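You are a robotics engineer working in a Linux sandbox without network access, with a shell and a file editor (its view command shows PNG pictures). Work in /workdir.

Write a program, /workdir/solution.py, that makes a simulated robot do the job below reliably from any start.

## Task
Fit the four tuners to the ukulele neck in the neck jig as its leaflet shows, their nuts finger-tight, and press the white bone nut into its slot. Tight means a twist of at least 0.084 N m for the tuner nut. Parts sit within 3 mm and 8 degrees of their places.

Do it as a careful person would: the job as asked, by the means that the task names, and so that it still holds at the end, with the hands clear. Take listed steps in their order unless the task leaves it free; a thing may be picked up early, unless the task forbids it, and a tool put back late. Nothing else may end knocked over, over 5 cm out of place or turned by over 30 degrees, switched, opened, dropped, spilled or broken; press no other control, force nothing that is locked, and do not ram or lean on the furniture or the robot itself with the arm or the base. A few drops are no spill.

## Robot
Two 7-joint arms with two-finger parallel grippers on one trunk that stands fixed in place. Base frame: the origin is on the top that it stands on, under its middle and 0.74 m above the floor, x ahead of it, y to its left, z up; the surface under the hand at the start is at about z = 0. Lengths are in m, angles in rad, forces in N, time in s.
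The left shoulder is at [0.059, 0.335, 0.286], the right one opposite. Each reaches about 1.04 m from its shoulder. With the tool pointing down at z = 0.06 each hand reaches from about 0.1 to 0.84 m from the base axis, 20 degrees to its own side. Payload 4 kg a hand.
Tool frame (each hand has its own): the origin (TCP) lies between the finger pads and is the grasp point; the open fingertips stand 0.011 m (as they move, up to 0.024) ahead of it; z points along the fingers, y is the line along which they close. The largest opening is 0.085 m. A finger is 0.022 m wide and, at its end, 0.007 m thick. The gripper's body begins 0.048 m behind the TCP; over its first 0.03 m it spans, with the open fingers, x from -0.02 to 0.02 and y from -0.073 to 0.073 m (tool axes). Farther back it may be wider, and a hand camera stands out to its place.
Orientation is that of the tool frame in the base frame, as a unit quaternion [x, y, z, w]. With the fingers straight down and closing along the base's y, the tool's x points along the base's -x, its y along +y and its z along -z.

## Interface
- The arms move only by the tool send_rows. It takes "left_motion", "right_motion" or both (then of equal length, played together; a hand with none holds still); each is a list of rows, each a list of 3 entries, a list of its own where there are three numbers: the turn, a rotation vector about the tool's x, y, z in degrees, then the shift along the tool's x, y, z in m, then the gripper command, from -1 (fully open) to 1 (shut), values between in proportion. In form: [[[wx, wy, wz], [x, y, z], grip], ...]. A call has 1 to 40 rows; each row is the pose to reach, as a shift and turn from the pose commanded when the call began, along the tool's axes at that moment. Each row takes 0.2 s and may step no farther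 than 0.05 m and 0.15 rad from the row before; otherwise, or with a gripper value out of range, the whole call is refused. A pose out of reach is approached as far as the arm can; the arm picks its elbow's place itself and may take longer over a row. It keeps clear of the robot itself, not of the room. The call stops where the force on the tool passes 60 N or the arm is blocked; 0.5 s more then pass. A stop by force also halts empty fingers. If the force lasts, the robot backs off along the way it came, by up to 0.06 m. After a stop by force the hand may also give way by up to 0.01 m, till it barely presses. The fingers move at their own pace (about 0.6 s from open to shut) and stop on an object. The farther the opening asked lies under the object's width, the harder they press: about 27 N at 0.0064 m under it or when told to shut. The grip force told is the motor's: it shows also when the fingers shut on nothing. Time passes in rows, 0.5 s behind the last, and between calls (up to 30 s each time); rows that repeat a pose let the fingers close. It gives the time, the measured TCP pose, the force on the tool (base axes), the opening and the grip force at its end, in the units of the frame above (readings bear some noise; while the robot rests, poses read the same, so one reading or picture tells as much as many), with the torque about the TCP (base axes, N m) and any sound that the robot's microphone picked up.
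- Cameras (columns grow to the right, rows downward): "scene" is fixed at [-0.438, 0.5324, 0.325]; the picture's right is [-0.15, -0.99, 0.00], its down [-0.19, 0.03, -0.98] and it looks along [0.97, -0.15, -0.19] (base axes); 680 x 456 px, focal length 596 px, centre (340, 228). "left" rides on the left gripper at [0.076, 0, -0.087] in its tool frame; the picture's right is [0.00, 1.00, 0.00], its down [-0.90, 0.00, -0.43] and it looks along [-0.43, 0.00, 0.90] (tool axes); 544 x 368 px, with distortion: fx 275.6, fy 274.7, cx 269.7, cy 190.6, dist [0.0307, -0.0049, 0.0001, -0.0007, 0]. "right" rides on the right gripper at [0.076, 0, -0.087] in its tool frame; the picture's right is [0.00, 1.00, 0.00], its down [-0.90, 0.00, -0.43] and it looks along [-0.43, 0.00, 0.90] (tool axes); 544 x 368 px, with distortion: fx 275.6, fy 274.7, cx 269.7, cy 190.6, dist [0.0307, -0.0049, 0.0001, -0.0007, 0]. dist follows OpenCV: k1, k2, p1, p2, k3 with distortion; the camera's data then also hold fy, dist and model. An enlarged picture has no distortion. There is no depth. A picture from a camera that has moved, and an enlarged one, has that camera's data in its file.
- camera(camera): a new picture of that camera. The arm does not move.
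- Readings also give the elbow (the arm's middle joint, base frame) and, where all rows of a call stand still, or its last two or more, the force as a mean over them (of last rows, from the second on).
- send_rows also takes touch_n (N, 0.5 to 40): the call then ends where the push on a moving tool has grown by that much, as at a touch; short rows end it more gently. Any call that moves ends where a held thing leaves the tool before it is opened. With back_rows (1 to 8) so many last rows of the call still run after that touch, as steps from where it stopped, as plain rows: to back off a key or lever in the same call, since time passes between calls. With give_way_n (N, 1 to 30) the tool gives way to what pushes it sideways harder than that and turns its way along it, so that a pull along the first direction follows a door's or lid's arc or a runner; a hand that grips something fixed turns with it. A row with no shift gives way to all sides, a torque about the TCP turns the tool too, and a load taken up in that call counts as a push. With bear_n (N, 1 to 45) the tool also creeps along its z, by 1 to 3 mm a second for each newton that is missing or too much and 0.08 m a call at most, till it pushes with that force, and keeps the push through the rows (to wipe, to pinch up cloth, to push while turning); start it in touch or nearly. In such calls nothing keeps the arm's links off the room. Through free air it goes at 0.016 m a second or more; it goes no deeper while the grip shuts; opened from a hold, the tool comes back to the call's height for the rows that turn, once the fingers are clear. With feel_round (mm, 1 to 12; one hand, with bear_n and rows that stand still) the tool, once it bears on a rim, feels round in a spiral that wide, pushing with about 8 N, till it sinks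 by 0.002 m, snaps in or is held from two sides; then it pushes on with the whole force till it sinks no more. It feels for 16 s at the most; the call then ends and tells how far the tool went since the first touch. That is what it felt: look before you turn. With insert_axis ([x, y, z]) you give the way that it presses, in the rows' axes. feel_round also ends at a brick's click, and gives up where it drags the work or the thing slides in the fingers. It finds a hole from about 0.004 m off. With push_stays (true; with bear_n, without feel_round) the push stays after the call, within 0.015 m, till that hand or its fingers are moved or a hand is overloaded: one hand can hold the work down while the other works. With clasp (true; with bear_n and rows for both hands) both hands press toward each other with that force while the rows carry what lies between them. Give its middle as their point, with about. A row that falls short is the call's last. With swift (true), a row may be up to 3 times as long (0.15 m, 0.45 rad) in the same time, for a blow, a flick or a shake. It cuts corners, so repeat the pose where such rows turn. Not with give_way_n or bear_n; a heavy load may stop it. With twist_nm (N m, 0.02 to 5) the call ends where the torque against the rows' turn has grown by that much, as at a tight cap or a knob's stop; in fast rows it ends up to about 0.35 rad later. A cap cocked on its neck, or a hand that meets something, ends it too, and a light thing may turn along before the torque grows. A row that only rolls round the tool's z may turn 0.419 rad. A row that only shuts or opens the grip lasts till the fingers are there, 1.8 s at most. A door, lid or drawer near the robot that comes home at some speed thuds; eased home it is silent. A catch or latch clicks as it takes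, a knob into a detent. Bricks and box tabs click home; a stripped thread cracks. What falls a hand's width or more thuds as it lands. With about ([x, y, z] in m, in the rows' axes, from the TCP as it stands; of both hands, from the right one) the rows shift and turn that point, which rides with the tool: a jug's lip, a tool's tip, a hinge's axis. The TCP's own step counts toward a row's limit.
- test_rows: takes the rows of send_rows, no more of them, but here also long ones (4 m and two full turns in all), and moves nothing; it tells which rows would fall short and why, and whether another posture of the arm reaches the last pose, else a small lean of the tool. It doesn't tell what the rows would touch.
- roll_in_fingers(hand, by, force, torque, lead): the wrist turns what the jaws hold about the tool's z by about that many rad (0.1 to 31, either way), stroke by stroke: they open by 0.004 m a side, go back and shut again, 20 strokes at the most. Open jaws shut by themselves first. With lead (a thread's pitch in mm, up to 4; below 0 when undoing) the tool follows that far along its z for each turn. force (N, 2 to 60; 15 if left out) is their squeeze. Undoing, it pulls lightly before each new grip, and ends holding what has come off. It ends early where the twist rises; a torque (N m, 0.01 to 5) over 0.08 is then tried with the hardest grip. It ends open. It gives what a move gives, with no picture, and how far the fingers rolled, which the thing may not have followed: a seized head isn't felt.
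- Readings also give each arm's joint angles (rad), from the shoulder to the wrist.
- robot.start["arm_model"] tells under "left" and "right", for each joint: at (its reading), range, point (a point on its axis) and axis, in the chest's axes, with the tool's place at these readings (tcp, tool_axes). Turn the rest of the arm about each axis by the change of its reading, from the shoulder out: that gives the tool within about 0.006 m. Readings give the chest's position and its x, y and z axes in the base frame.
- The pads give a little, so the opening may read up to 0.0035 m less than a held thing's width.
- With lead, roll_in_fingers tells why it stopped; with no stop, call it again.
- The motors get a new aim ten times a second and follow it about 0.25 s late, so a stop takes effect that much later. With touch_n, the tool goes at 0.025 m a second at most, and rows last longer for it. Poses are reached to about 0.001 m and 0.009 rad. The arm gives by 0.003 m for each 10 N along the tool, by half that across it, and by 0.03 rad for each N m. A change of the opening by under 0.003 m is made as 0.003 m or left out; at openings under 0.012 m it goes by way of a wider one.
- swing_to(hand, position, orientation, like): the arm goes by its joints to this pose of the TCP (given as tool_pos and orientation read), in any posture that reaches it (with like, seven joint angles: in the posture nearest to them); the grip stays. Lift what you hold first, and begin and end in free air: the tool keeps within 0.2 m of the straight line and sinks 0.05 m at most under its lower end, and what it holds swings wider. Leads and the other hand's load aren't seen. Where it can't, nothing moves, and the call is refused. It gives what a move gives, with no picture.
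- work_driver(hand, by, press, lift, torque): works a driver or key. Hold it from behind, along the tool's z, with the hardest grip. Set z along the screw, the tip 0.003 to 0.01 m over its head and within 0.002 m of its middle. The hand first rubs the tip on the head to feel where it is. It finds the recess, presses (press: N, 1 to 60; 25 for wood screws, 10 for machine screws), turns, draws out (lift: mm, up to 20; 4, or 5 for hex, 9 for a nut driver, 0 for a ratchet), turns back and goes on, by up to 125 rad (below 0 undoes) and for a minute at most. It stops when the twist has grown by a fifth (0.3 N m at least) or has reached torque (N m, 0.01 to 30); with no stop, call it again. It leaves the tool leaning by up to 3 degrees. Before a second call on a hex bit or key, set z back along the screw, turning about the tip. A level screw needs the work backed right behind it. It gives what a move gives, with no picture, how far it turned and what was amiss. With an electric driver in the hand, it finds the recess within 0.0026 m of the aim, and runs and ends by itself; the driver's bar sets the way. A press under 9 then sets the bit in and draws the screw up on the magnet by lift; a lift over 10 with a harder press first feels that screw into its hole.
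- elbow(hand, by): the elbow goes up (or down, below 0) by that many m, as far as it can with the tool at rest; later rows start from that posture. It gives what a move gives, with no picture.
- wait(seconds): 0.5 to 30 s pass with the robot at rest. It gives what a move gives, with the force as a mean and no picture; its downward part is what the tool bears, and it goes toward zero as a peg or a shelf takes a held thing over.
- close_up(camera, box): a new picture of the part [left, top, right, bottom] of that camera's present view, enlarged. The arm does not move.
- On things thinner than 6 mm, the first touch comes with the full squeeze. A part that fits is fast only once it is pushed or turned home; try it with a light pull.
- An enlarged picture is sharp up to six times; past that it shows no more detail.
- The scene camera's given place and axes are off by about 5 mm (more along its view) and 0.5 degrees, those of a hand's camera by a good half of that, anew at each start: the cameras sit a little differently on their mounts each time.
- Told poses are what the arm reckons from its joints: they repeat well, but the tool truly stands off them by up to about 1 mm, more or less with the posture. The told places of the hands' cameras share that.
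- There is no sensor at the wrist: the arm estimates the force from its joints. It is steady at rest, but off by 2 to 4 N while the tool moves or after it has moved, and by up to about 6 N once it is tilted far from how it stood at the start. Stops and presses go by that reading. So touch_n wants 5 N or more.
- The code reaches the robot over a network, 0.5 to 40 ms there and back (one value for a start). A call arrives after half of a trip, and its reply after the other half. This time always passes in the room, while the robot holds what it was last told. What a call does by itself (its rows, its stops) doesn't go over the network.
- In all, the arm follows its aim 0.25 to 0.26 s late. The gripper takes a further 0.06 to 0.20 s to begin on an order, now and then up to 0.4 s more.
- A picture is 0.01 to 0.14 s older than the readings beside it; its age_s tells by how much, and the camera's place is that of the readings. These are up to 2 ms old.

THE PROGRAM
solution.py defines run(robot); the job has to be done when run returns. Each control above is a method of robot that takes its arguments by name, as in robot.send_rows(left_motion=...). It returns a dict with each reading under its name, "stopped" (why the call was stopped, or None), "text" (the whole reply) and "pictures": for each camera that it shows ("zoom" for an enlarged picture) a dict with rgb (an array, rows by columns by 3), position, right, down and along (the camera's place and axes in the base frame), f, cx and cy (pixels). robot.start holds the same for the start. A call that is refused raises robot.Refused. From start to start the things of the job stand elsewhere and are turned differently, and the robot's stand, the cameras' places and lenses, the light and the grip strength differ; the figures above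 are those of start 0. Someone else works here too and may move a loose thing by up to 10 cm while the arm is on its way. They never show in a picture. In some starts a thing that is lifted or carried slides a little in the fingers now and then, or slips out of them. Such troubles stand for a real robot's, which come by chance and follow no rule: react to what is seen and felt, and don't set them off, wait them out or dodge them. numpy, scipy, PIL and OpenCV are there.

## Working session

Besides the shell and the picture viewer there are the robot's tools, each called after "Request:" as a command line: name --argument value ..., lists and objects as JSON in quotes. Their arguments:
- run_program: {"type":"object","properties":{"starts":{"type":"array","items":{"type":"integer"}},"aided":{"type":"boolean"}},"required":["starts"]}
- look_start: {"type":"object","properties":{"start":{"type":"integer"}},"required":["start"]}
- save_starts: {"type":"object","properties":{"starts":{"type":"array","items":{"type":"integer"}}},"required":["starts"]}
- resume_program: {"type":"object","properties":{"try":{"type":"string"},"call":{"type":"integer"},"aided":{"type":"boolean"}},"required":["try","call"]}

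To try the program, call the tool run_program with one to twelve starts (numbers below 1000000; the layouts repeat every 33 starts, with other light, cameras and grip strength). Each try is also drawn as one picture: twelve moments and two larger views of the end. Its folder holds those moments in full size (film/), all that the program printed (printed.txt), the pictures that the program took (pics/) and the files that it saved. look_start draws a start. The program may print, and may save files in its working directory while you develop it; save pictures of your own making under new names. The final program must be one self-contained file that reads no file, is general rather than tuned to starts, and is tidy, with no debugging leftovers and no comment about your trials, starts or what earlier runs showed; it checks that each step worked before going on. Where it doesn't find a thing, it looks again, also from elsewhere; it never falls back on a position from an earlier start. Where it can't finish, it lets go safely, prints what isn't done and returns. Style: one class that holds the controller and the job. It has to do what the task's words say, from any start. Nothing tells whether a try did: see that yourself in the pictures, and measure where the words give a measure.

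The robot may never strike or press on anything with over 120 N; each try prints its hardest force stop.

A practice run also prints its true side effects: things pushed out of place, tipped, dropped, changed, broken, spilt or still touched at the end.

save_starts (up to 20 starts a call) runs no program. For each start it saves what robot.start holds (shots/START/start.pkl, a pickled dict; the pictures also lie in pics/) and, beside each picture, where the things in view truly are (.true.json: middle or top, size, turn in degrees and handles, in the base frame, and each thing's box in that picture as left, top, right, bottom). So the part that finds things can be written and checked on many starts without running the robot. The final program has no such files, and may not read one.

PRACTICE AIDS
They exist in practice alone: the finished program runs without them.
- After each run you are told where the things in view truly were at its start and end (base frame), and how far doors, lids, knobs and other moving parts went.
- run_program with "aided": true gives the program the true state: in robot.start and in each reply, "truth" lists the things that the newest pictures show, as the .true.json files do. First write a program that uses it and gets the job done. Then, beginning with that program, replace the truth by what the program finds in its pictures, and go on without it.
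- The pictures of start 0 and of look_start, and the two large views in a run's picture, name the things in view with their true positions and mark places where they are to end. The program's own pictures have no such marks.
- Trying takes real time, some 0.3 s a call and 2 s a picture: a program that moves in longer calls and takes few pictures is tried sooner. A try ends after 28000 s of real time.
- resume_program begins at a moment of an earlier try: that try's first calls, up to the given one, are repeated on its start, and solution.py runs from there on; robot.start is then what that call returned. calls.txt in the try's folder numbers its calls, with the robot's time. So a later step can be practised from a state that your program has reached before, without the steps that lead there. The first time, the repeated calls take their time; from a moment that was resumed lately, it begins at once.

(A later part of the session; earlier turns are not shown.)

```bash
cd /workdir && cat src/d_job.py; cat dev/devwrap.py dev/full.py dev/m4.py dev/build.py dev/util.py dev/ev.sh
```

```text
# ======================= development wrapper (never in the final file)
import pickle, time, base64, traceback, json
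np.set_printoptions(suppress=True, linewidth=200, precision=4)
LOG = open('log.txt', 'w')
def log(*a):
    print(*a, file=LOG); LOG.flush()
class Spy:
    def __init__(s, robot):
        s._r = robot; s.start = robot.start; s.Refused = robot.Refused; s.n = CALL0
    def __getattr__(s, name):
        f = getattr(s._r, name)
        def g(**k):
            s.n += 1
            try: o = f(**k)
            except Exception as e:
                log('#%d %s REFUSED %s' % (s.n, name, e)); raise
            if 'truth' in o and name in ('close_up', 'camera'): s.truth = o['truth']
            if name == 'close_up': return o
            h = k.get('hand') or ('left' if 'left_motion' in k else 'right')
            if name == 'wait': h = getattr(s, 'h', 'left')
            s.h = h
            extra = {a: b for a, b in k.items() if a not in ('hand', 'left_motion', 'right_motion', 'position', 'orientation', 'like')}
            if h + '_tool_pos' in o:
                known = ('time', 'left_', 'right_', 'chest', 'truth')
                rest = ' / '.join(l for l in o['text'].split('\n') if l.strip() and not l.startswith(known) and 'joints allow' not in l)
                log('#%d t%.1f %s %s n%d %s p%s F%s T%s w%.4f f%.0f q%s %s' % (s.n, o['time'], name[:5], h[0], len(k.get(h + '_motion', [])), extra or '', o[h + '_tool_pos'], o[h + '_contact_force'], o[h + '_wrist_torque'] if extra else '', o[h + '_width'], o[h + '_finger_force'], np.round(o[h + '_joint angles'], 2).tolist(), rest[:400]))
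            else: log('#%d %s %s' % (s.n, name, o['text'][:600]))
            return o
        return g
class Dev(UkuleleFitter):
    def snap(s, hand, *box):
        v = UkuleleFitter.snap(s, hand, *box)
        names = [f.name for f in traceback.extract_stack() if f.name not in ('snap', 'look', '<lambda>', '<listcomp>')]
        name = 'v%04d_%s' % (s.robot.n, names[-1])
        d = dict(v.__dict__); d['rgb'] = cv2.imencode('.png', v.rgb.astype(np.uint8)[:, :, ::-1])[1]; d['hand'] = hand
        d['truth'] = self_truth = s.robot.__dict__.get('truth')
        for t in self_truth or []:
            c = np.array(t.get('centre', t.get('middle', [9, 9, 9])))
            if gap(c, v.tcp) < (0.06 if 'neck' in t['name'] else 0.022): log('   truth', {k: b for k, b in t.items() if k not in ('box', 'size', 'handles', 'boxes')}, 'rel tcp', (c - v.tcp) @ v.tool * 1000)
        pickle.dump(d, open(name + '.pkl', 'wb')); log('#%d picture %s' % (s.robot.n, name))
        return v
    def pinpoint(s, hand, thing):
        before = thing.pose.copy(); ok = UkuleleFitter.pinpoint(s, hand, thing); log('pinpoint', thing.name, ok, before, thing.pose); return ok
    def look_further(s):
        UkuleleFitter.look_further(s); log('known', [(t.name, round(t.score, 2), np.round(t.pose[:2], 3).tolist()) for t in s.known])
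    def grasp(s, held):
        log('grasp', held.hand, held.name, held.origin[0], 'z axis', held.origin[1][:, 2], 'tilted' * int(held.tilted)); ok = UkuleleFitter.grasp(s, held); log('grasped', ok); return ok
    def install(s, name, place):
        s.save('before %s %s' % (name, place)); UkuleleFitter.install(s, name, place)
    def put_back(s, held):
        log('PUT BACK', held.name, s.lost_at); UkuleleFitter.put_back(s, held)
    def look_round(s, hand, point):
        UkuleleFitter.look_round(s, hand, point); log('LOOKED ROUND', [(t.name, round(t.score, 2), np.round(t.pose[:2], 3).tolist()) for t in s.known])
    def withdraw(s):
        s.save('end'); UkuleleFitter.withdraw(s)
    def save(s, tag):
        d = {k: v for k, v in s.__dict__.items() if k != 'robot'}
        d['now'] = {k: v for k, v in d['now'].items() if k not in ('pictures', 'truth')}
        pickle.dump(d, open('state%04d.pkl' % s.robot.n, 'wb')); log('== state', s.robot.n, tag)
def make(robot):
    spy = Spy(robot)
    if STATE:
        d = Dev.__new__(Dev); d.held = d.lost_at = None; d.snapped = False; d.__dict__.update(pickle.loads(base64.b64decode(STATE))); d.robot = spy
        return d
    return Dev(spy)
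def run(robot):
    d = make(robot)
    if STATE:
        def work():
            for name, place in d.steps()[len(d.fitted):]: d.install(name, place)
        d.work = work
    try: d.run()
    except Exception: log(traceback.format_exc()); raise
def run(robot):
    d = make(robot); h = 'left'
    def rest(): return ' / '.join(l for l in d.now['text'].split('\n') if not l.startswith(('left_', 'right_', 'chest', 'truth')))
    # bone: light pull, press, light pull
    p, a = d.aim[h]
    seat = np.array([0.3202, 0.0623, 0.0699])
    def pull():
        d.spread(h, 0.016); d.move(h, seat + 0.01 * UP); d.move(h, seat, step=0.003); d.fingers(h, 0)
        for k in range(1, 5):
            d.move(h, seat + 0.0015 * k * UP); d.now = d.robot.wait(seconds=0.5)
        d.look(h, spot(d.jig, 73, 0, 42), 0.05)
        d.move(h, seat - 0.002 * UP, step=0.002, touch_n=5); d.fingers(h, 0.016); d.move(h, seat + 0.015 * UP)
    pull()
    d.fingers(h, 0)
    d.move(h, seat + 0.008 * UP)
    for k in range(13):
        d.aim[h] = (seat + (0.008 - 0.001 * k) * UP, d.aim[h][1])
        d.robot._r.send_rows
        d.now = d.robot.send_rows(left_motion=[[[0, 0, 0], [0, 0, 0.001], 1.0]] * 4)
    d.look(h, spot(d.jig, 73, 0, 42), 0.05)
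    d.aim[h] = (seat - 0.005 * UP, d.aim[h][1]); d.move(h, seat + 0.015 * UP)
    d.look(h, spot(d.jig, 73, 0, 42), 0.05)
    pull()
    # nut
    d.rise(h)
    q = [0.54, 0.75, -0.56, 1.79, 0.53, 0.75, 1.0]
    axes = tool_down(bearing(-d.forward(h, q)[1][:, 0])); p = np.array([0.3405, -0.0342, 0.0632])
    d.travel(h, above(p), axes); d.spread(h, 0.021); d.move(h, p + 0.01 * UP); d.move(h, p, step=0.003, touch_n=6)
    d.look(h, spot(d.jig, -24, -20, 42), 0.022)
    for torque in (0.12, 0.12, 0.16):
        d.order(h, "roll_in_fingers", d.aim[h], dict(hand=h, by=6, force=20, torque=torque, lead=1.25))
        log(rest())
        d.look(h, spot(d.jig, -24, -20, 42), 0.022)
    d.spread(h, 0.021); d.rise(h)
"""build.py final | build.py dev MAIN.py [state.pkl]"""
import sys,glob,base64,re,json
sys.path.insert(0,'/workdir/dev')
src=''.join(open(f).read() for f in sorted(glob.glob('/workdir/dev/src/*.py')))
open('/workdir/dev/sol.py','w').write(src)
if sys.argv[1]=='lib': sys.exit()
if sys.argv[1]=='dev':
    state,call0='',0
    if len(sys.argv)>3:
        state=base64.b64encode(open(sys.argv[3],'rb').read()).decode(); call0=int(re.search(r'state(\d+)',sys.argv[3]).group(1))
    main=open(sys.argv[2]).read()
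    src+='\nSTATE=%r\nCALL0=%d\n'%(state,call0)+open('/workdir/dev/devwrap.py').read()
    if 'TRUTH' in main:
        from truth import truth
        import pickle
        T={}
        for s in range(33):
            st=pickle.load(open(f'/workdir/shots/{s}/start.pkl','rb'))
            T[s]=(st['left_tool_pos']+st['right_tool_pos'],[(t['name'],t['centre'],t['yaw'],t['tilt']) for t in truth(s)])
        src+='\nTRUTH=%r\n'%T
    src+=main
open('/workdir/solution.py','w').write(src)
import sys,pickle,glob,os,time,re
sys.path.insert(0,'/workdir/dev')
os.system('python3 /workdir/dev/build.py lib')
from sol import *
from truth import truth
np.set_printoptions(suppress=True,linewidth=200,precision=4)
def load(f):
    d=pickle.load(open(f,'rb')); d['rgb']=cv2.imdecode(d['rgb'],1)[:,:,::-1].astype(np.float32); d['name']=f.split('runs/')[-1][:-4]
    return SimpleNamespace(**d)
def state(f):
    u=UkuleleFitter.__new__(UkuleleFitter); u.__dict__.update(pickle.load(open(f,'rb'))); return u
def fresh(s):
    return UkuleleFitter(SimpleNamespace(start=pickle.load(open(f'/workdir/shots/{s}/start.pkl','rb'))))
def show(v,outs=(),k=1.0,text=None,mask=False,gain=1.0):
    im=cv2.resize(np.clip(v.rgb*gain,0,255).astype(np.uint8)[:,:,::-1],None,fx=k,fy=k,interpolation=cv2.INTER_CUBIC if k>=1 else cv2.INTER_AREA)
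    if mask:
        u,w=np.meshgrid(np.arange(4,v.size[0]-4,5),np.arange(4,v.size[1]-4,5)); px=np.stack([u,w],-1)
        for p in px[~visible(v,unproject(v,px,0.))]: cv2.circle(im,(int(p[0]*k),int(p[1]*k)),0,(0,0,255),-1)
    for n,E in enumerate(outs):
        for p in project(v,E[:,:3]):
            if np.all(np.abs(p)<1e4): cv2.circle(im,tuple(np.round((p+0.5)*k-0.5).astype(int).tolist()),0 if k<1.3 else 1,[(0,255,0),(255,255,0),(255,0,255),(0,0,255)][n%4],-1)
    cv2.putText(im,text if text is not None else getattr(v,'name',''),(3,13),0,0.42,(0,255,255),1)
    return im
def sheet(ims,cols,out='/workdir/dev/m.png'):
    h=max(i.shape[0] for i in ims); w=max(i.shape[1] for i in ims); rows=(len(ims)+cols-1)//cols
    W=np.zeros((rows*h,cols*w,3),np.uint8)
    for k,i in enumerate(ims): W[k//cols*h:k//cols*h+i.shape[0],k%cols*w:k%cols*w+i.shape[1]]=i
    cv2.imwrite(out,W)
if __name__=='__main__':
    sheet([show(load(f),k=float(sys.argv[2])) for f in sys.argv[3:]],int(sys.argv[1]))
#!/bin/bash
# events of a log, without routine calls
grep -vE "^#[0-9]+ (t[0-9.]+ (send_|swing|wait)|picture)|^   truth|^known" "$1" | cut -c1-${2:-170}cat: src/d_job.py: No such file or directory
```

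```bash
cd /workdir/dev && wc -l src/*.py && cat src/a_vision.py
```

```text
  401 src/a_vision.py
  315 src/b_control.py
  253 src/c_fetch.py
  209 src/d_job.py
 1178 total
"""Fit four tuners, their washers and nuts, and the bone nut to a ukulele neck.

Parts are found by matching their outlines in the pictures of the hand cameras.
Each camera is calibrated on the jig, and every part is measured again in the
fingers, right above its place, before it is put in.
"""
import itertools
from types import SimpleNamespace

import cv2
import numpy as np
from scipy import ndimage, optimize
from scipy.spatial.transform import Rotation

MM = 0.001
UP = np.array([0.0, 0.0, 1.0])
HANDS = ("left", "right")


# ---------------------------------------------------------------- geometry

def turn(vector):
    return Rotation.from_rotvec(vector).as_matrix()


def turn_of(matrix):
    return Rotation.from_matrix(matrix).as_rotvec()


def wrap(angle, period=2 * np.pi):
    return (angle + period / 2) % period - period / 2


def heading(angle):
    return np.array([np.cos(angle), np.sin(angle), 0.0])


def bearing(vector):
    return np.arctan2(vector[1], vector[0])


def gap(a, b):
    """Level distance between two points."""
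    return np.hypot(a[0] - b[0], a[1] - b[1])


def tool_down(yaw, lean=0.0):
    """Fingers down and the camera looking toward yaw; they lean that way by lean."""
    return turn(UP * yaw) @ turn([0, -lean, 0]) @ np.diag([-1.0, 1.0, -1.0])


def fingertip(width):
    """How far the fingertips stand ahead of the TCP at this opening."""
    return np.sqrt(0.05715 ** 2 - (width / 2 - 0.006) ** 2) - 0.03295


def attitude(pose):
    """A pose is x, y, z, yaw and perhaps two tilts about the base's x and y."""
    level = turn(UP * pose[3])
    return turn([pose[4], pose[5], 0]) @ level if len(pose) > 4 else level


def spot(pose, *local_mm):
    """A point of a thing, given in mm in its own frame."""
    return pose[:3] + attitude(pose) @ np.array(local_mm) * MM


def carried(outline, position, axes):
    return np.hstack([outline[:, :3] @ axes.T + position, outline[:, 3:] @ axes.T])


def placed(outline, pose):
    return carried(outline, pose[:3], attitude(pose))


def silhouette(edges, up, depth, view):
    """The outline of a thing's top, taken down to its foot where the camera sees its side."""
    facing = np.sum(np.cross(edges[:, 3:], up) * (view.eye - edges[:, :3]), 1) > 0
    return edges - np.outer(facing, np.r_[depth * up, 0, 0, 0])


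# An outline has a point and a tangent in each row; its thing lies to the left.

def path(corners, z, step, inset=0.0, closed=True):
    corners = np.array(corners, float)
    rows = []
    for a, b in list(zip(corners, np.roll(corners, -1, 0)))[:None if closed else -1]:
        length = np.linalg.norm(b - a)
        along = (b - a) / length
        for s in np.linspace(inset, length - inset, max(2, round(length / step))):
            rows.append([*(a + s * along) * MM, z * MM, *along, 0])
    return np.array(rows)


def box(x, y, length, width, z, step, inset=0.0, hole=False):
    corners = [(x + i * length / 2, y + j * width / 2)
               for i, j in ((-1, -1), (1, -1), (1, 1), (-1, 1))]
    return path(corners[::-1] if hole else corners, z, step, inset)


def circle(x, y, radius, z, count, hole=False):
    a = np.arange(count) * 2 * np.pi / count
    sense = -1 if hole else 1
    return np.stack([(x + radius * np.cos(a)) * MM, (y + radius * np.sin(a)) * MM,
                     np.full(count, z * MM), -sense * np.sin(a), sense * np.cos(a), 0 * a], 1)


# ---------------------------------------------------------------- the kit
# Sizes in mm. Each thing's origin is on its underside. The jig and the neck
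# have theirs amid the four posts, with x toward the heel.

POSTS = [(-24, -20), (-24, 20), (24, -20), (24, 20)]
JIG_CORNERS = [(69, 39), (69, 63), (-69, 63), (-69, -63), (69, -63), (69, -39), (320, -39), (320, 39)]
JIG = np.vstack([path(JIG_CORNERS, 12, 6, 3)] + [box(x, y, 23, 21, 15, 6, 3, hole=True) for x, y in POSTS])
JIG_RIM = np.vstack([path([(69, 50), (69, 63), (0, 63)], 12, 1, 1.5, closed=False),
                     path([(0, -63), (69, -63), (69, -50)], 12, 1, 1.5, closed=False)])
PLATE = np.vstack([box(0, 0, 88, 72, 15, 2.5, 2)]
                  + [box(x, y, 23, 21, 15, 2.5, 3, hole=True) for x, y in POSTS])
HEAD_CORNERS = [(66, 18), (48, 33), (-52, 37), (-60.5, 18), (-66, 0),
                (-60.5, -18), (-52, -37), (48, -33), (66, -18)]
HEAD_RIM = path(HEAD_CORNERS, 12, 2.5, 1.5, closed=False)
HEAD = np.vstack([HEAD_RIM] + [circle(x, y, 4.6, 12, 20, hole=True) for x, y in POSTS])
HEAD_NEAR = HEAD[HEAD[:, 0] > 0.008]
NECK = np.vstack([HEAD_RIM, path([(66, -18), (310, -23), (310, 23), (66, 18)], 20, 3, closed=False)])
LIP = path([(66, -18), (66, 18)], 20, 0.5, 1.5, closed=False)
RACK = box(0, 0, 160, 36, 6, 3, 2)
RACK_RIBS = np.vstack([box(x, 0, 6, 24, 14, 1.5) for x in (-60, -20, 20, 60)])
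BUTTON = box(27.6, 0, 13.6, 16.9, 5.6, 1, 2.5)
TUNER = np.vstack([box(0, 0, 19.4, 21, 10, 1.5, 2), BUTTON[::2],
                   path([(12, -1.7), (20, -1.7)], 6, 1.5, closed=False),
                   path([(20, 1.7), (12, 1.7)], 6, 1.5, closed=False)])
TUNER_ENDS = np.vstack([box(0, 0, 19.4, 21, 10, 0.7, 2), BUTTON])
TUNER_ENDS = TUNER_ENDS[(np.abs(TUNER_ENDS[:, 1]) > 0.004) & (np.abs(TUNER_ENDS[:, 1]) < 0.01)]
POST_TOP = circle(0, 0, 3, 41.3, 36)
POST_FACE = circle(0, 0, 2.25, 42, 36)
NUT = np.vstack([path([7.5 * heading(a)[:2] for a in np.radians(np.arange(0, 360, 60))], 6, 1, 0.8),
                 circle(0, 0, 4.22, 6, 26, hole=True)])
WASHER_RIM = circle(0, 0, 8, 1.5, 48)
WASHER = np.vstack([circle(0, 0, 8, 2, 48), circle(0, 0, 4.25, 2, 26, hole=True)])
BONE = np.vstack([box(0, 0, 5.8, 35.8, 10, 1.2, 0.8),
                  path([(2.9, 17.9), (-2.9, 17.9)], 10, 0.4, 0.8, closed=False),
                  path([(-2.9, -17.9), (2.9, -17.9)], 10, 0.4, 0.8, closed=False)])

# Weights of red, green and blue that make a material stand out from the rest.
PALE = np.array([-0.7, 0.0, 1.0])
PINE = np.array([0.0, 1.0, -0.3])
PLY = np.array([0.0, 0.0, 1.0])
ORANGE = np.array([1.6, -0.8, -0.3])
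BRASS = np.array([0.0, 1.0, -1.0])
BRASS_OR_GLARE = np.array([BRASS, [0.0, 0.4, 0.0]]).T


def kind(outline, material, period, score, width, hold, turns, in_hand, play):
    """How to know a part and how to take it.

    It looks the same every period degrees, and is sure from this score on. It is
    width wide between the pads, the fingertips come to its point hold, and the
    hand may be turned against it by any of turns. The camera then sees in_hand of
    it, and it may sit off by play: mm along the tool's axes, then mrad about them.
    """
    return SimpleNamespace(outline=outline, material=material, period=np.radians(period), score=score,
                           width=width * MM, hold=np.array(hold) * MM, turns=np.radians(turns),
                           in_hand=in_hand, play=np.array(play) * MM + 1e-6)


KINDS = {
    "tuner": kind(TUNER, PALE, 360, 0.62, 22, (0, 0, 4), (0, 180), TUNER_ENDS, (2, 0, 0.1, 0, 2, 0)),
    "neck": kind(HEAD, ORANGE, 360, 0.62, 36, (95, 0, 4), (0,), HEAD_NEAR, (2, 0.2, 0.2, 2, 20, 20)),
    "washer": kind(WASHER, BRASS_OR_GLARE, 10, 0.5, 16, (0, 0, 0), range(0, 360, 15), WASHER, (2, 0.1, 0.3, 5, 30, 0)),
    "nut": kind(NUT, PALE, 60, 0.8, 13, (0, 0, 1), range(0, 360, 60), NUT, (2, 0.1, 0, 0, 0, 0)),
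    "bone nut": kind(BONE, PALE, 180, 0.84, 6, (0, 0, 5), (90, 270), BONE, (2, 0, 0, 0, 0, 0))}


def fitting(z, hover, field, marks, mark_z, material, entry, slack):
    """How to put a part in, with lengths in mm.

    It is let down to the height z on the jig. When it hovers so high over that, a
    picture of field (x and z from its seat, and radius) shows it and one of the marks,
    whose origin is at mark_z. The last entry of the way down is gone by touch, and
    the part is in if no more than slack of it is left.
    """
    return SimpleNamespace(z=z, hover=hover * MM, field=np.array(field) * MM, marks=marks, mark_z=mark_z,
                           material=material, entry=entry * MM, slack=slack * MM)


FITTINGS = {
    "tuner": fitting(12, 16, (0, 20, 48), [PLATE], 0, PLY, 7, 1.5),
    "neck": fitting(24, 36, (40, 36, 40), [JIG_RIM], 0, PINE, 34, 26),
    "washer": fitting(36, 44, (0, 32, 24), [POST_TOP, POST_FACE], 12, PALE, 22, 3.5),
    "nut": fitting(45, 35, (0, 23, 24), [POST_TOP, POST_FACE], 12, PALE, 13, 2.5),
    "bone nut": fitting(41, 12, (0, 7, 36), [LIP], 24, ORANGE, 7, 1.8)}
SLOT = (73, 0)          # the bone nut's place on the jig
HEAD_TOP = 36           # heights on the jig, in mm
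WASHER_TOP = 38
BONE_TOP = 50
PITCH = 1.25            # of the tuners' thread
THREAD = 7              # the way of a nut from where it takes to the washer
TWIST = 0.13            # N m, to be safely over finger-tight


# ---------------------------------------------------------------- vision

FRAME = np.array([544, 368])        # size of a hand camera's picture
FOCUS = 275.0                       # and its focal length, roughly


def camera_axes(picture):
    return np.array([picture["right"], picture["down"], picture["along"]]).T


def mounted(view, mount):
    """The view with its camera at this place and with these axes in the tool's frame."""
    view.eye, view.axes = view.tcp + view.tool @ mount[0], view.tool @ mount[1]
    return view


def project(view, points):
    c = (points - view.eye) @ view.axes
    return view.centre + view.f * c[..., :2] / np.maximum(c[..., 2:], 1e-3)


def unproject(view, pixels, z):
    flat = (np.asarray(pixels, float) - view.centre) / view.f
    ray = np.concatenate([flat, np.ones_like(flat[..., :1])], -1) @ view.axes.T
    return view.eye + ray * (z - view.eye[2]) / np.minimum(ray[..., 2:], -1e-3)


def visible(view, points):
    """Which points are in the picture and not behind a finger."""
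    pixels = project(view, points)
    seen = np.all((pixels > 2) & (pixels < np.array(view.size) - 3), -1)
    eye = (view.eye - view.tcp) @ view.tool
    ray = (points - view.eye) @ view.tool + 1e-9
    inner, tip = view.width / 2, fingertip(view.width)
    for x, y0, y1, z0, z1 in ((0.012, inner + 0.0008, inner + 0.009, tip - 0.04, tip + 0.001),
                              (0.009, inner + 0.007, inner + 0.022, tip - 0.04, tip - 0.004),
                              (0.02, min(inner, 0.012 + inner / 2), inner + 0.06, -0.07, tip - 0.03)):
        for side in (-1, 1):
            a = (np.array([-x, side * y0, z0]) - eye) / ray
            b = (np.array([x, side * y1, z1]) - eye) / ray
            enter, leave = np.minimum(a, b).max(-1), np.maximum(a, b).min(-1)
            seen &= (enter > leave) | (enter > 1)
    return seen


def from_above(view, centre, z, half, step):
    """The log colours of a level square as seen from straight above."""
    ticks = np.arange(-half, half + 1) * step
    x, y = np.meshgrid(centre[0] + ticks, centre[1] + ticks)
    points = np.stack([x, y, np.full_like(x, z)], -1)
    pixels = project(view, points).astype(np.float32)
    shrink = step * view.f / np.linalg.norm(points[half, half] - view.eye)
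    smooth = cv2.GaussianBlur(view.rgb, (0, 0), max(0.5, 0.4 * shrink))
    colours = cv2.remap(smooth, pixels[..., 0], pixels[..., 1], cv2.INTER_LINEAR,
                        borderMode=cv2.BORDER_REPLICATE)
    return np.log(colours + 10), points, visible(view, points)


def search(view, outline, material, centre, radius, yaws, step, count=1, contrast=0.025):
    """The best level poses of an outline near centre, as (score, pose); 1 is a full score."""
    level = centre[2] + np.median(outline[:, 2])
    shapes = []
    for yaw in yaws:
        edges = placed(outline, np.array([*centre[:3], yaw]))
        flat = unproject(view, project(view, edges[:, :3]), level) if radius < 0.1 else edges
        shapes.append((np.rint((flat[:, :2] - centre[:2]) / step).astype(int), edges[:, 3:5]))
    arm = max(np.abs(cells).max() for cells, _ in shapes)
    span = int(np.ceil(radius / step))
    colours, _, seen = from_above(view, centre, level, span + arm, step)
    shade = (colours @ material).astype(np.float32)
    slope = np.stack([ndimage.gaussian_filter(shade, 1.0, order=o) for o in ((0, 1), (1, 0))], -1)
    slope /= np.sqrt(np.sum(slope ** 2, -1, keepdims=True) + contrast ** 2)
    slope *= ndimage.binary_erosion(seen)[..., None]
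    scores, turns = np.full((2, 2 * span + 1, 2 * span + 1), -1.0)
    for yaw, (cells, tangents) in zip(yaws, shapes):
        (x0, y0), (x1, y1) = cells.min(0), cells.max(0)
        stencil = np.zeros((y1 - y0 + 1, x1 - x0 + 1, 2), np.float32)
        np.add.at(stencil, (cells[:, 1] - y0, cells[:, 0] - x0), tangents[:, ::-1] * [-1, 1])
        part = slope[arm + y0:arm + y1 + 2 * span + 1, arm + x0:arm + x1 + 2 * span + 1]
        match = cv2.matchTemplate(np.ascontiguousarray(part), stencil, cv2.TM_CCORR) / len(cells)
        turns[match > scores], scores = yaw, np.maximum(scores, match)
    found = []
    for _ in range(count):
        _, score, _, (i, j) = cv2.minMaxLoc(scores)
        found.append((score, np.array([centre[0] + (i - span) * step,
                                       centre[1] + (j - span) * step, centre[2], turns[j, i]])))
        cv2.circle(scores, (i, j), int(0.012 / step), -1.0, -1)
    return found


def brass_spots(view, centre, radius):
    """Rough poses of the washers near centre, known by their colour."""
    step = 0.0007
    colours, points, seen = from_above(view, centre, centre[2], int(radius / step), step)
    usual = np.median(np.log(view.rgb[::4, ::4] + 10) @ BRASS)
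    labels, count = ndimage.label(ndimage.binary_fill_holes(seen & (colours @ BRASS > usual + 0.6)))
    spots = [points[labels == k] for k in 1 + np.flatnonzero(np.bincount(labels.ravel())[1:] > 120)]
    return [np.r_[s.mean(0), 0] for s in spots if np.ptp(s, axis=0).max() < 0.024]


def edge_points(view, edges, material, reach):
    """Where the picture's edge lies across each outline point, and how clear it is."""
    pixels = project(view, edges[:, :3])
    along = project(view, edges[:, :3] + 1e-4 * edges[:, 3:]) - pixels
    along /= np.linalg.norm(along, axis=1, keepdims=True) + 1e-12
    outward = along[:, ::-1] * [-1, 1]
    offsets = np.arange(-reach - 3, reach + 3.1, 0.5)
    profile = 0
    for k in range(-2, 3):
        at = ((pixels + k * along)[:, None] + outward[:, None] * offsets[:, None]).astype(np.float32)
        profile = profile + cv2.remap(view.rgb, at[..., 0], at[..., 1], cv2.INTER_LINEAR,
                                      borderMode=cv2.BORDER_REPLICATE) / 5
    shades = (profile / (profile.mean(1, keepdims=True) + 10)) @ material.reshape(3, -1)
    fall = -2 * ndimage.gaussian_filter1d(shades, 1.8, axis=1, order=1)[:, 5:-5].min(-1)
    rows, peak = np.arange(len(edges)), np.argmax(fall[:, 1:-1], 1) + 1
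    a, b, c = (fall[rows, peak + k] for k in (-1, 0, 1))
    offset = offsets[peak + 5] + 0.25 * np.clip((a - c) / np.minimum(a - 2 * b + c, -1e-9), -2, 2)
    clear = np.clip((b - 0.008) / 0.025, 0, 1) * (b >= a) * (b >= c)
    return pixels + outward * offset[:, None], outward, clear * visible(view, edges[:, :3])


def fit(views, shape, guess, spread, material, reaches=(6, 3, 2), start=None):
    """Refine guess till shape(values, view) lies on the edges of the pictures.

    Gives the values and the share of the visible outline that has an edge.
    """
    guess, spread = np.array(guess, float), np.array(spread, float)
    values = guess if start is None else start
    for reach in reaches:
        found = [edge_points(v, shape(values, v), material, reach) for v in views]
        clear = np.concatenate([f[2] for f in found])

        def misses(trial):
            return np.concatenate([np.sum((project(v, shape(trial, v)[:, :3]) - at) * outward, 1)
                                   for v, (at, outward, _) in zip(views, found)])

        miss = misses(values)
        jacobian = np.stack([(misses(values + 0.001 * d) - miss) * 1000 for d in np.diag(spread)], 1)
        step = np.zeros(len(values))
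        for k in range(8):
            weight = clear / (1 + ((miss + jacobian @ step) / max(0.6, reach / 1.5 ** k)) ** 2)
            step = -np.linalg.solve(jacobian.T @ (jacobian * weight[:, None]) + np.eye(len(step)),
                                    jacobian.T @ (weight * miss) + (values - guess) / spread)
        values = values + step * spread
    shown = sum(visible(v, shape(values, v)[:, :3]).sum() for v in views)
    near = np.abs(miss + jacobian @ step) < 1.5
    return values, np.sum(clear * near) / max(shown, 0.3 * len(clear))


def fit_pose(views, outline, guess, spread, material, reaches=(6, 3, 2)):
    return fit(views, lambda pose, _: placed(outline, pose), guess, spread, material, reaches)


def fit_washer(views, rough):
    """A washer's pose, however it leans, and the share of its outline that is seen."""
    def shape(values, view):
        axes = turn([*values[3:], 0])
        return silhouette(carried(WASHER, values[:3] - MM * axes[:, 2], axes), axes[:, 2], 2 * MM, view)

    tilts = [(0, 0)] + [0.8 * heading(a)[:2] for a in np.radians(np.arange(0, 360, 45))]
    values, share = max((fit(views, shape, [*rough[:3], *tilt], [0.004] * 3 + [0.3] * 2,
                             BRASS_OR_GLARE, (14, 8, 4, 2)) for tilt in tilts), key=lambda found: found[1])
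    return np.r_[values[:3] - MM * UP, 0, values[3:]], share


def finger_edges(width):
    """The edges of the fingertips that their camera sees against the jig, in the tool's frame."""
    inner, tip = width / 2 / MM, fingertip(width) / MM - 0.4
    right = np.vstack([path([(9.7, inner + 1), (9.7, inner + 5.5)], tip, 0.4, closed=False),
                       path([(-4.7, inner), (7.7, inner)], tip, 0.6, closed=False)])
    return np.vstack([right, right * [1, -1, 1, -1, 1, -1]])


def fit_mount(views, seen, told):
    """The camera's mount and the jig's pose that explain pictures of the plate and the fingers.

    seen holds the plate's pose in each view, as that view's camera was placed so far.
    The arm may stand a little off its told pose in each of them.
    """
    def mount(values):
        return told[0] + values[:3], turn(values[3:6]) @ told[1]

    def shape(values, view):
        offset, axes = mount(values)
        eye, off = view.tcp + view.tool @ offset, values[11:].reshape(-1, 3)[[v is view for v in views]][0]
        plate = placed(PLATE, values[6:10] + np.r_[off, 0]) - np.r_[eye, 0, 0, 0]
        # Halfway along their rays the fingers' edges look the same and aren't hidden by the fingers.
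        fingers = (carried(finger_edges(values[10]), view.tcp, view.tool) - np.r_[eye, 0, 0, 0]) / 2
        # A camera off its place sees the same as one on it would of a moved scene.
        return carried(np.vstack([plate, fingers]), view.eye, view.axes @ (view.tool @ axes).T)

    def misses(values):
        pixels = [project(v, shape(values, v)[:len(PLATE):6, :3]) - project(v, placed(PLATE, pose)[::6, :3])
                  for v, pose in zip(views, seen)]
        return np.r_[np.ravel(pixels), (values - guess) / spread]

    guess = np.r_[np.zeros(6), np.mean(seen, 0) * [1, 1, 0, 1], views[0].width, np.zeros(3 * len(views))]
    spread = np.r_[[0.004] * 3, [0.008] * 3, 0.02, 0.02, 0.0007, 0.1, 0.001, [0.0004] * 3 * len(views)]
    start = optimize.least_squares(misses, guess, x_scale=spread).x
    values, share = fit(views, shape, guess, spread, PLY, (10, 6, 3, 2), start)
    return mount(values), values[6:10], share
```

```bash
cd /workdir/dev && cat src/b_control.py
```

```text
# ---------------------------------------------------------------- the robot

CARRY = 0.092           # height of the TCP between places
PARKED = 0.47           # height of the TCP of the idle hand
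WRIST = 0.31            # from the TCP back to the middle of the wrist
TOUCH = 7.0             # N
# Where the table is looked over: x and y in the jig's frame (mm), and the camera's turn.
LOOKOUTS = [(50, 0, 0), (-140, 0, 0), (-330, 0, 0), (240, 0, 0), (120, -110, 1), (-70, -110, 1),
            (-260, -110, 1), (-330, 110, 0), (-140, 110, 1), (50, 110, 1)]
# Balls round the camera, the knuckles and the wrist: x, y, z in the tool's frame, and radius.
HAND_SHAPE = np.array([[0.08, 0, -0.1, 0.035], [0, 0.04, -0.06, 0.025], [0, -0.04, -0.06, 0.025],
                       [0, 0, -0.16, 0.045]])
# How the hand may lean to reach a part: about its closing line, and across it.
LEANS = [(lean, cant) for cant in (0, 0.09, -0.09) for lean in (0, 0.06, -0.06, 0.12, -0.12, 0.18, -0.18, 0.25, -0.25)]
WASHER_LEVELS = np.array([0.0, 0.006, 0.014])      # the table, the rack's plate and its ribs
LEANING = 0.25          # a washer that is tilted more than this has to be laid flat first


def above(position):
    return np.array([*position[:2], CARRY])


def crowding(points, tips, axes, width):
    """A cost for these points being in the way of open fingers that end at tips."""
    height = points[:, 2] - tips[2]
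    x, y = np.abs((points - tips) @ axes[:, :2])[height > -0.001].T
    outside = width / 2 + 0.012 + np.clip(height[height > -0.001] - 0.003, 0, 0.012)
    room = np.max([x - 0.011, y - outside, width / 2 - y], 0)
    return 2000 * max(0, 0.003 - room.min(initial=1))


class UkuleleFitter:
    """Drives the two arms and does the job, step by step."""

    def __init__(self, robot):
        self.robot, self.now = robot, robot.start
        self.arms = robot.start["arm_model"]
        self.chest = np.array(robot.start["chest position"])
        self.shoulder, self.aim, self.grip, self.told_mount = {}, {}, {}, {}
        for hand in HANDS:
            arm, picture = self.arms[hand], robot.start["pictures"][hand]
            tcp, tool = self.forward(hand, arm["at"])[:2]
            self.shoulder[hand] = self.chest + [*arm["point"][0][:2], 0]
            self.aim[hand], self.grip[hand] = (tcp, tool), -1.0
            self.told_mount[hand] = (tool.T @ (picture["position"] - tcp), tool.T @ camera_axes(picture))
        self.mount = dict(self.told_mount)
        self.active = None      # the hand that is down at work
        self.jig = None         # its pose as first seen
        self.jig_for = {}       # its pose as each calibrated hand reckons it
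        self.known = []         # things seen lying about
        self.lookouts = 0       # how many strips of the table were looked over
        self.rack = None        # the pose of the washers' rack
        self.fitted = []        # the parts that are in place
        self.held = None        # the part in the fingers
        self.lost_at = None     # where a part last slipped out of them
        self.snapped = False    # whether a push fit was heard to go home

    # ------------------------------------------------------------ arms

    def pose(self, hand):
        return (np.array(self.now[hand + "_tool_pos"]),
                Rotation.from_quat(self.now[hand + "_orientation"]).as_matrix())

    def width(self, hand):
        return self.now[hand + "_width"]

    def forward(self, hand, joints):
        """The TCP, the tool's axes, and each joint's place and axis."""
        arm = self.arms[hand]
        axes, origin, points, hinges = np.eye(3), self.chest, [], []
        turns = turn(np.array(arm["axis"]) * (np.array(joints) - arm["at"])[:, None])
        for point, hinge, bend in zip(np.array(arm["point"]), arm["axis"], turns):
            points.append(origin + axes @ point)
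            hinges.append(axes @ hinge)
            origin, axes = origin + axes @ (point - bend @ point), axes @ bend
        return (origin + axes @ arm["tcp"], axes @ np.array(arm["tool_axes"]).T,
                np.array(points), np.array(hinges))

    def joints_for(self, hand, position, axes):
        """The joint angles that give this pose with the elbow straight up."""
        out = bearing(position - WRIST * axes[:, 2] - self.shoulder[hand])
        joints = np.array([out * self.arms[hand]["axis"][0][2], 0.6, 0, 1.6, 0, 0.9, 0])
        _, tool, _, hinges = self.forward(hand, joints)
        joints[6] = np.arctan2(np.cross(tool[:, 0], axes[:, 0]) @ hinges[6], tool[:, 0] @ axes[:, 0])
        free = [0, 1, 3, 4, 5, 6]
        for _ in range(30):
            tcp, tool, points, hinges = self.forward(hand, joints)
            miss = np.r_[position - tcp, 0.3 * turn_of(axes @ tool.T)]
            if np.abs(miss).max() < 5e-4:
                break
            jacobian = np.vstack([np.cross(hinges, tcp - points).T, 0.3 * hinges.T])[:, free]
            step = np.linalg.solve(jacobian.T @ jacobian + 1e-4 * np.eye(6), jacobian.T @ miss)
            joints[free] += np.clip(step, -0.4, 0.4)
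        joints[6] = wrap(joints[6])
        return joints

    def order(self, hand, control, goal, arguments):
        """Give one order and keep track of the pose that the arm is then told to hold."""
        self.now = getattr(self.robot, control)(**arguments)
        position, axes = self.pose(hand)
        self.snapped |= "snap" in self.now["text"]
        if "left the tool" in (self.now["stopped"] or ""):
            self.lost_at = position
        off, twist = position - goal[0], turn_of(axes @ goal[1].T)
        if self.now["stopped"] or np.linalg.norm(off) > 0.002 or np.linalg.norm(twist) > 0.02:
            self.aim[hand] = (position, axes)
        else:
            self.aim[hand] = (goal[0] + 0.2 * off, turn(0.2 * twist) @ goal[1])
        return not self.now["stopped"]

    def play(self, hand, poses, **options):
        """Go through these poses, one to a row; false if the arm was stopped."""
        for first in range(0, len(poses), 40):
            (start, tool), part = self.aim[hand], poses[first:first + 40]
            rows = [[np.degrees(turn_of(tool.T @ axes)).round(6).tolist(),
                     (tool.T @ (position - start)).round(7).tolist(), self.grip[hand]]
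                    for position, axes in part]
            if not self.order(hand, "send_rows", part[-1], {hand + "_motion": rows, **options}):
                return False
        return True

    def move(self, hand, position, axes=None, step=0.035, **options):
        start, tool = self.aim[hand]
        twist = np.zeros(3) if axes is None else turn_of(axes @ tool.T)
        count = int(max(np.linalg.norm(position - start) / step, np.linalg.norm(twist) / 0.12)) + 1
        return self.play(hand, [(start + t * (position - start), turn(t * twist) @ tool)
                                for t in np.arange(1, count + 1) / count], **options)

    def rise(self, hand, height=CARRY, **options):
        position = self.aim[hand][0]
        if position[2] < height - 0.003:
            self.move(hand, np.array([*position[:2], height]), **options)

    def spread(self, hand, width):
        """Set the opening for the rows to come."""
        self.grip[hand] = float(np.clip(1 - width / 0.0425, -1, 1))

    def fingers(self, hand, width):
        self.spread(hand, width)
        self.play(hand, [self.aim[hand]])

    def joints(self, hand):
        return np.array(self.now[hand + "_joint angles"])

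    def swing(self, hand, position, axes):
        """Go by the joints to a pose, with the elbow up; false if the arm didn't get there."""
        try:
            self.order(hand, "swing_to", (position, axes), {
                "hand": hand, "position": position.tolist(),
                "orientation": Rotation.from_matrix(axes).as_quat().tolist(),
                "like": self.joints_for(hand, position, axes).tolist()})
        except self.robot.Refused:
            return False
        return self.is_at(hand, position, axes)

    def routes(self, hand, goal):
        """Lists of postures to pass on the way to goal, the clearest and shortest first."""
        now, shoulder = self.joints(hand), self.shoulder[hand]
        routes = [[]]
        for reach, height in ((0.34, CARRY + 0.01), (0.22, 0.15), (0.32, 0.36)):
            drawn_in = self.joints_for(hand, np.array([shoulder[0] + reach, shoulder[1], height]), tool_down(1))
            for rolls in ((now[6], now[6]), (goal[6], goal[6]), (now[6], goal[6])):
                routes.append([np.r_[end[0] + end[2] * self.arms[hand]["axis"][0][2], drawn_in[1:6], roll]
                               for end, roll in zip((now, goal), np.clip(rolls, -2.95, 2.95))])
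        enough = min(0.025, *(self.clearance(*self.forward(hand, q)[:2]) - 0.005 for q in (now, goal)))

        def cost(route):
            legs = list(zip([now] + route, route + [goal]))
            room = min(self.clearance(*self.forward(hand, a + t * (b - a))[:2])
                       for a, b in legs for t in np.linspace(0, 1, 12))
            return 1000 * max(0, enough - room) + sum(np.abs(b - a).max() + 0.3 for a, b in legs)

        return sorted(routes, key=cost)

    def sweep(self, hand, position, axes):
        self.rise(hand)
        goal = self.joints_for(hand, position, axes)
        for attempt in range(3):
            route = [self.forward(hand, q)[:2] for q in self.routes(hand, goal)[attempt]]
            if all(self.swing(hand, *pose) for pose in route + [(position, axes)]):
                return True
        return False

    def travel(self, hand, position, axes):
        """Go to a pose in free air, with the other hand out of the way; true if it got there."""
        if self.active != hand:
            self.park(HANDS[hand == "left"])
            self.active = hand
        return self.sweep(hand, position, axes)

    def is_at(self, hand, position, axes):
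        tcp, tool = self.pose(hand)
        return np.linalg.norm(tcp - position) < 0.003 and np.linalg.norm(turn_of(tool @ axes.T)) < 0.03

    def park(self, hand):
        """Put a hand high up and to its own side, but short of the walls."""
        shoulder = self.shoulder[hand]
        spots = [np.array([*(shoulder + 0.38 * heading(a))[:2], PARKED])
                 for a in np.radians(np.arange(-45, 61, 15))]
        limit = max(0.3, self.on_jig(shoulder)[0]) + 0.01
        position = max(spots, key=lambda p: gap(p, spot(self.jig, -100, 0, 0))
                       - 10 * max(0, -0.24 - self.on_jig(p)[1], self.on_jig(p)[0] - limit))
        outward = bearing(position - shoulder)
        axes = min((tool_down(outward + side) for side in (-0.8, 0.8)),
                   key=lambda a: abs(self.joints_for(hand, position, a)[6] - self.joints(hand)[6]))
        if not self.is_at(hand, position, axes):
            self.sweep(hand, position, axes)

    # ------------------------------------------------------------ choice of a posture

    def on_jig(self, point):
        """A point in the jig's frame."""
        return (point - self.jig[:3]) @ attitude(self.jig)

    def clearance(self, position, axes):
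        """How far the hand keeps from the mast, the arms' feet, and the leaflets behind the work."""
        points = position + HAND_SHAPE[:, :3] @ axes.T
        leaflets = 0.185 + np.where(points[:, 2] < 0.3, 0.35 * points[:, 2], 0.18)
        mast = np.maximum(gap(points.T, self.chest) - 0.045, points[:, 2] - 0.2)
        room = np.min([mast, self.on_jig(points)[:, 1] + leaflets,
                       *(gap(points.T, foot) - 0.07 for foot in self.shoulder.values())], 0)
        return np.min(room - HAND_SHAPE[:, 3])

    def strain(self, hand, position, axes):
        """How awkward a pose is for this arm; over 100 if it is out of reach."""
        stretch = np.linalg.norm(position - WRIST * axes[:, 2] - self.shoulder[hand])
        if not 0.252 < stretch < 0.726:
            return 200.0
        roll = abs(self.joints_for(hand, position, axes)[6])
        room = self.clearance(position, axes)
        return (150 * max(0, 0.28 - stretch, stretch - 0.68) + 100 * max(0, 0.03 - room)
                + (200 if roll > 3.0 else 10 * max(0, roll - 2.8)))

    def easiest(self, ways):
        """The way with the least cost; each has a hand, its poses and a cost of its own."""
        best, least = None, 100.0
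        for way in sorted(ways, key=lambda w: w.cost):
            cost = way.cost + 3.0 * (way.hand != self.active)
            if cost < least and way.hand == self.active:
                cost += 0.3 * np.abs(self.joints_for(way.hand, *way.poses[0]) - self.joints(way.hand)).max()
            for position, axes in way.poses:
                cost += self.strain(way.hand, position, axes) if cost < least else 0
            if cost < least:
                best, least = way, cost
        return best

    # ------------------------------------------------------------ cameras

    def snap(self, hand, left, top, right, bottom):
        """An enlarged part of the hand's view, given in shares of the whole."""
        box_px = [float(v) for v in np.array([left, top, right, bottom]) * np.tile(FRAME, 2)]
        picture = self.robot.close_up(camera=hand, box=box_px)["pictures"]["zoom"]
        tcp, tool = self.pose(hand)
        view = SimpleNamespace(rgb=picture["rgb"].astype(np.float32), size=picture["rgb"].shape[1::-1],
                               f=picture["f"], centre=np.array([picture["cx"], picture["cy"]]),
                               tcp=tcp, tool=tool, width=self.width(hand))
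        return mounted(view, self.mount[hand])

    def look(self, hand, point, radius):
        """A picture that just takes in this much round a point."""
        tcp, tool = self.pose(hand)
        offset, axes = self.mount[hand]
        ray = ((point - tcp) @ tool - offset) @ axes
        half = np.clip(FOCUS * radius * np.linalg.norm(ray) / ray[2] ** 2 / FRAME[1], 0.5 / 6, 0.5)
        middle = np.clip(0.5 + FOCUS * ray[:2] / ray[2] / FRAME, half, 1 - half)
        return self.snap(hand, *(middle - half), *(middle + half))

    # ------------------------------------------------------------ finding things

    def find_jig(self):
        """Raise the hands and look about till the jig is seen."""
        for hand in HANDS:
            position, axes = self.aim[hand]
            self.rise(hand, 0.38)
            yaw = bearing(position - self.shoulder[hand])
            yaw += np.copysign(max(0.3, abs(wrap(-yaw))), wrap(-yaw))
            self.swing(hand, self.aim[hand][0], tool_down(yaw))
        best = (0.0, None)
        for lean, side in ((-0.4, 0), (0, 0), (-0.2, 1.2), (-0.2, -1.2)):
            for hand in HANDS:
                position, axes = self.aim[hand]
                leaning = tool_down(bearing(-axes[:, 0]) + side, lean)
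                self.swing(hand, position + WRIST * (leaning[:, 2] - axes[:, 2]), leaning)
                view = self.snap(hand, 0, 0, 1, 1)
                self.swing(hand, position, axes)
                found = search(view, JIG, PINE, np.array([0.45, 0.15, 0]), 0.5,
                               np.radians(np.arange(0, 360, 3)), 0.004)
                best = max([best] + found, key=lambda f: f[0])
                if best[0] > 0.58:
                    self.jig = best[1]
                    return
        if best[0] < 0.4:
            raise RuntimeError("the jig was not found")
        self.jig = best[1]

    def calibrate(self, hand):
        """Turn the hand above the jig's pockets to learn how its camera really sits."""
        middle = above(self.jig)
        outward = bearing(middle - self.shoulder[hand])
        yaws = sorted(outward + np.radians([55, 180, 305]), key=lambda a: abs(
            self.joints_for(hand, middle, tool_down(a))[6] - self.joints(hand)[6]))
        views, seen = [], []
        self.fingers(hand, 0.03)
        for yaw in yaws:
            self.travel(hand, middle, tool_down(yaw))
            views.append(self.look(hand, spot(self.jig, 0, 0, 15), 0.075))
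            rough = search(views[-1], JIG, PINE, self.jig, 0.04,
                           self.jig[3] + np.radians(np.arange(-6, 7, 1.5)), 0.001)[0][1]
            seen.append(fit_pose(views[-1:], PLATE, rough, [0.003, 0.003, 0.008, 0.03], PLY, (12, 6, 3, 2))[0])
        self.mount[hand], self.jig_for[hand], share = fit_mount(views, seen, self.told_mount[hand])
        if share < 0.5:
            raise RuntimeError(f"the {hand} camera could not be set on the jig")
        self.jig = self.jig_for[hand]
```

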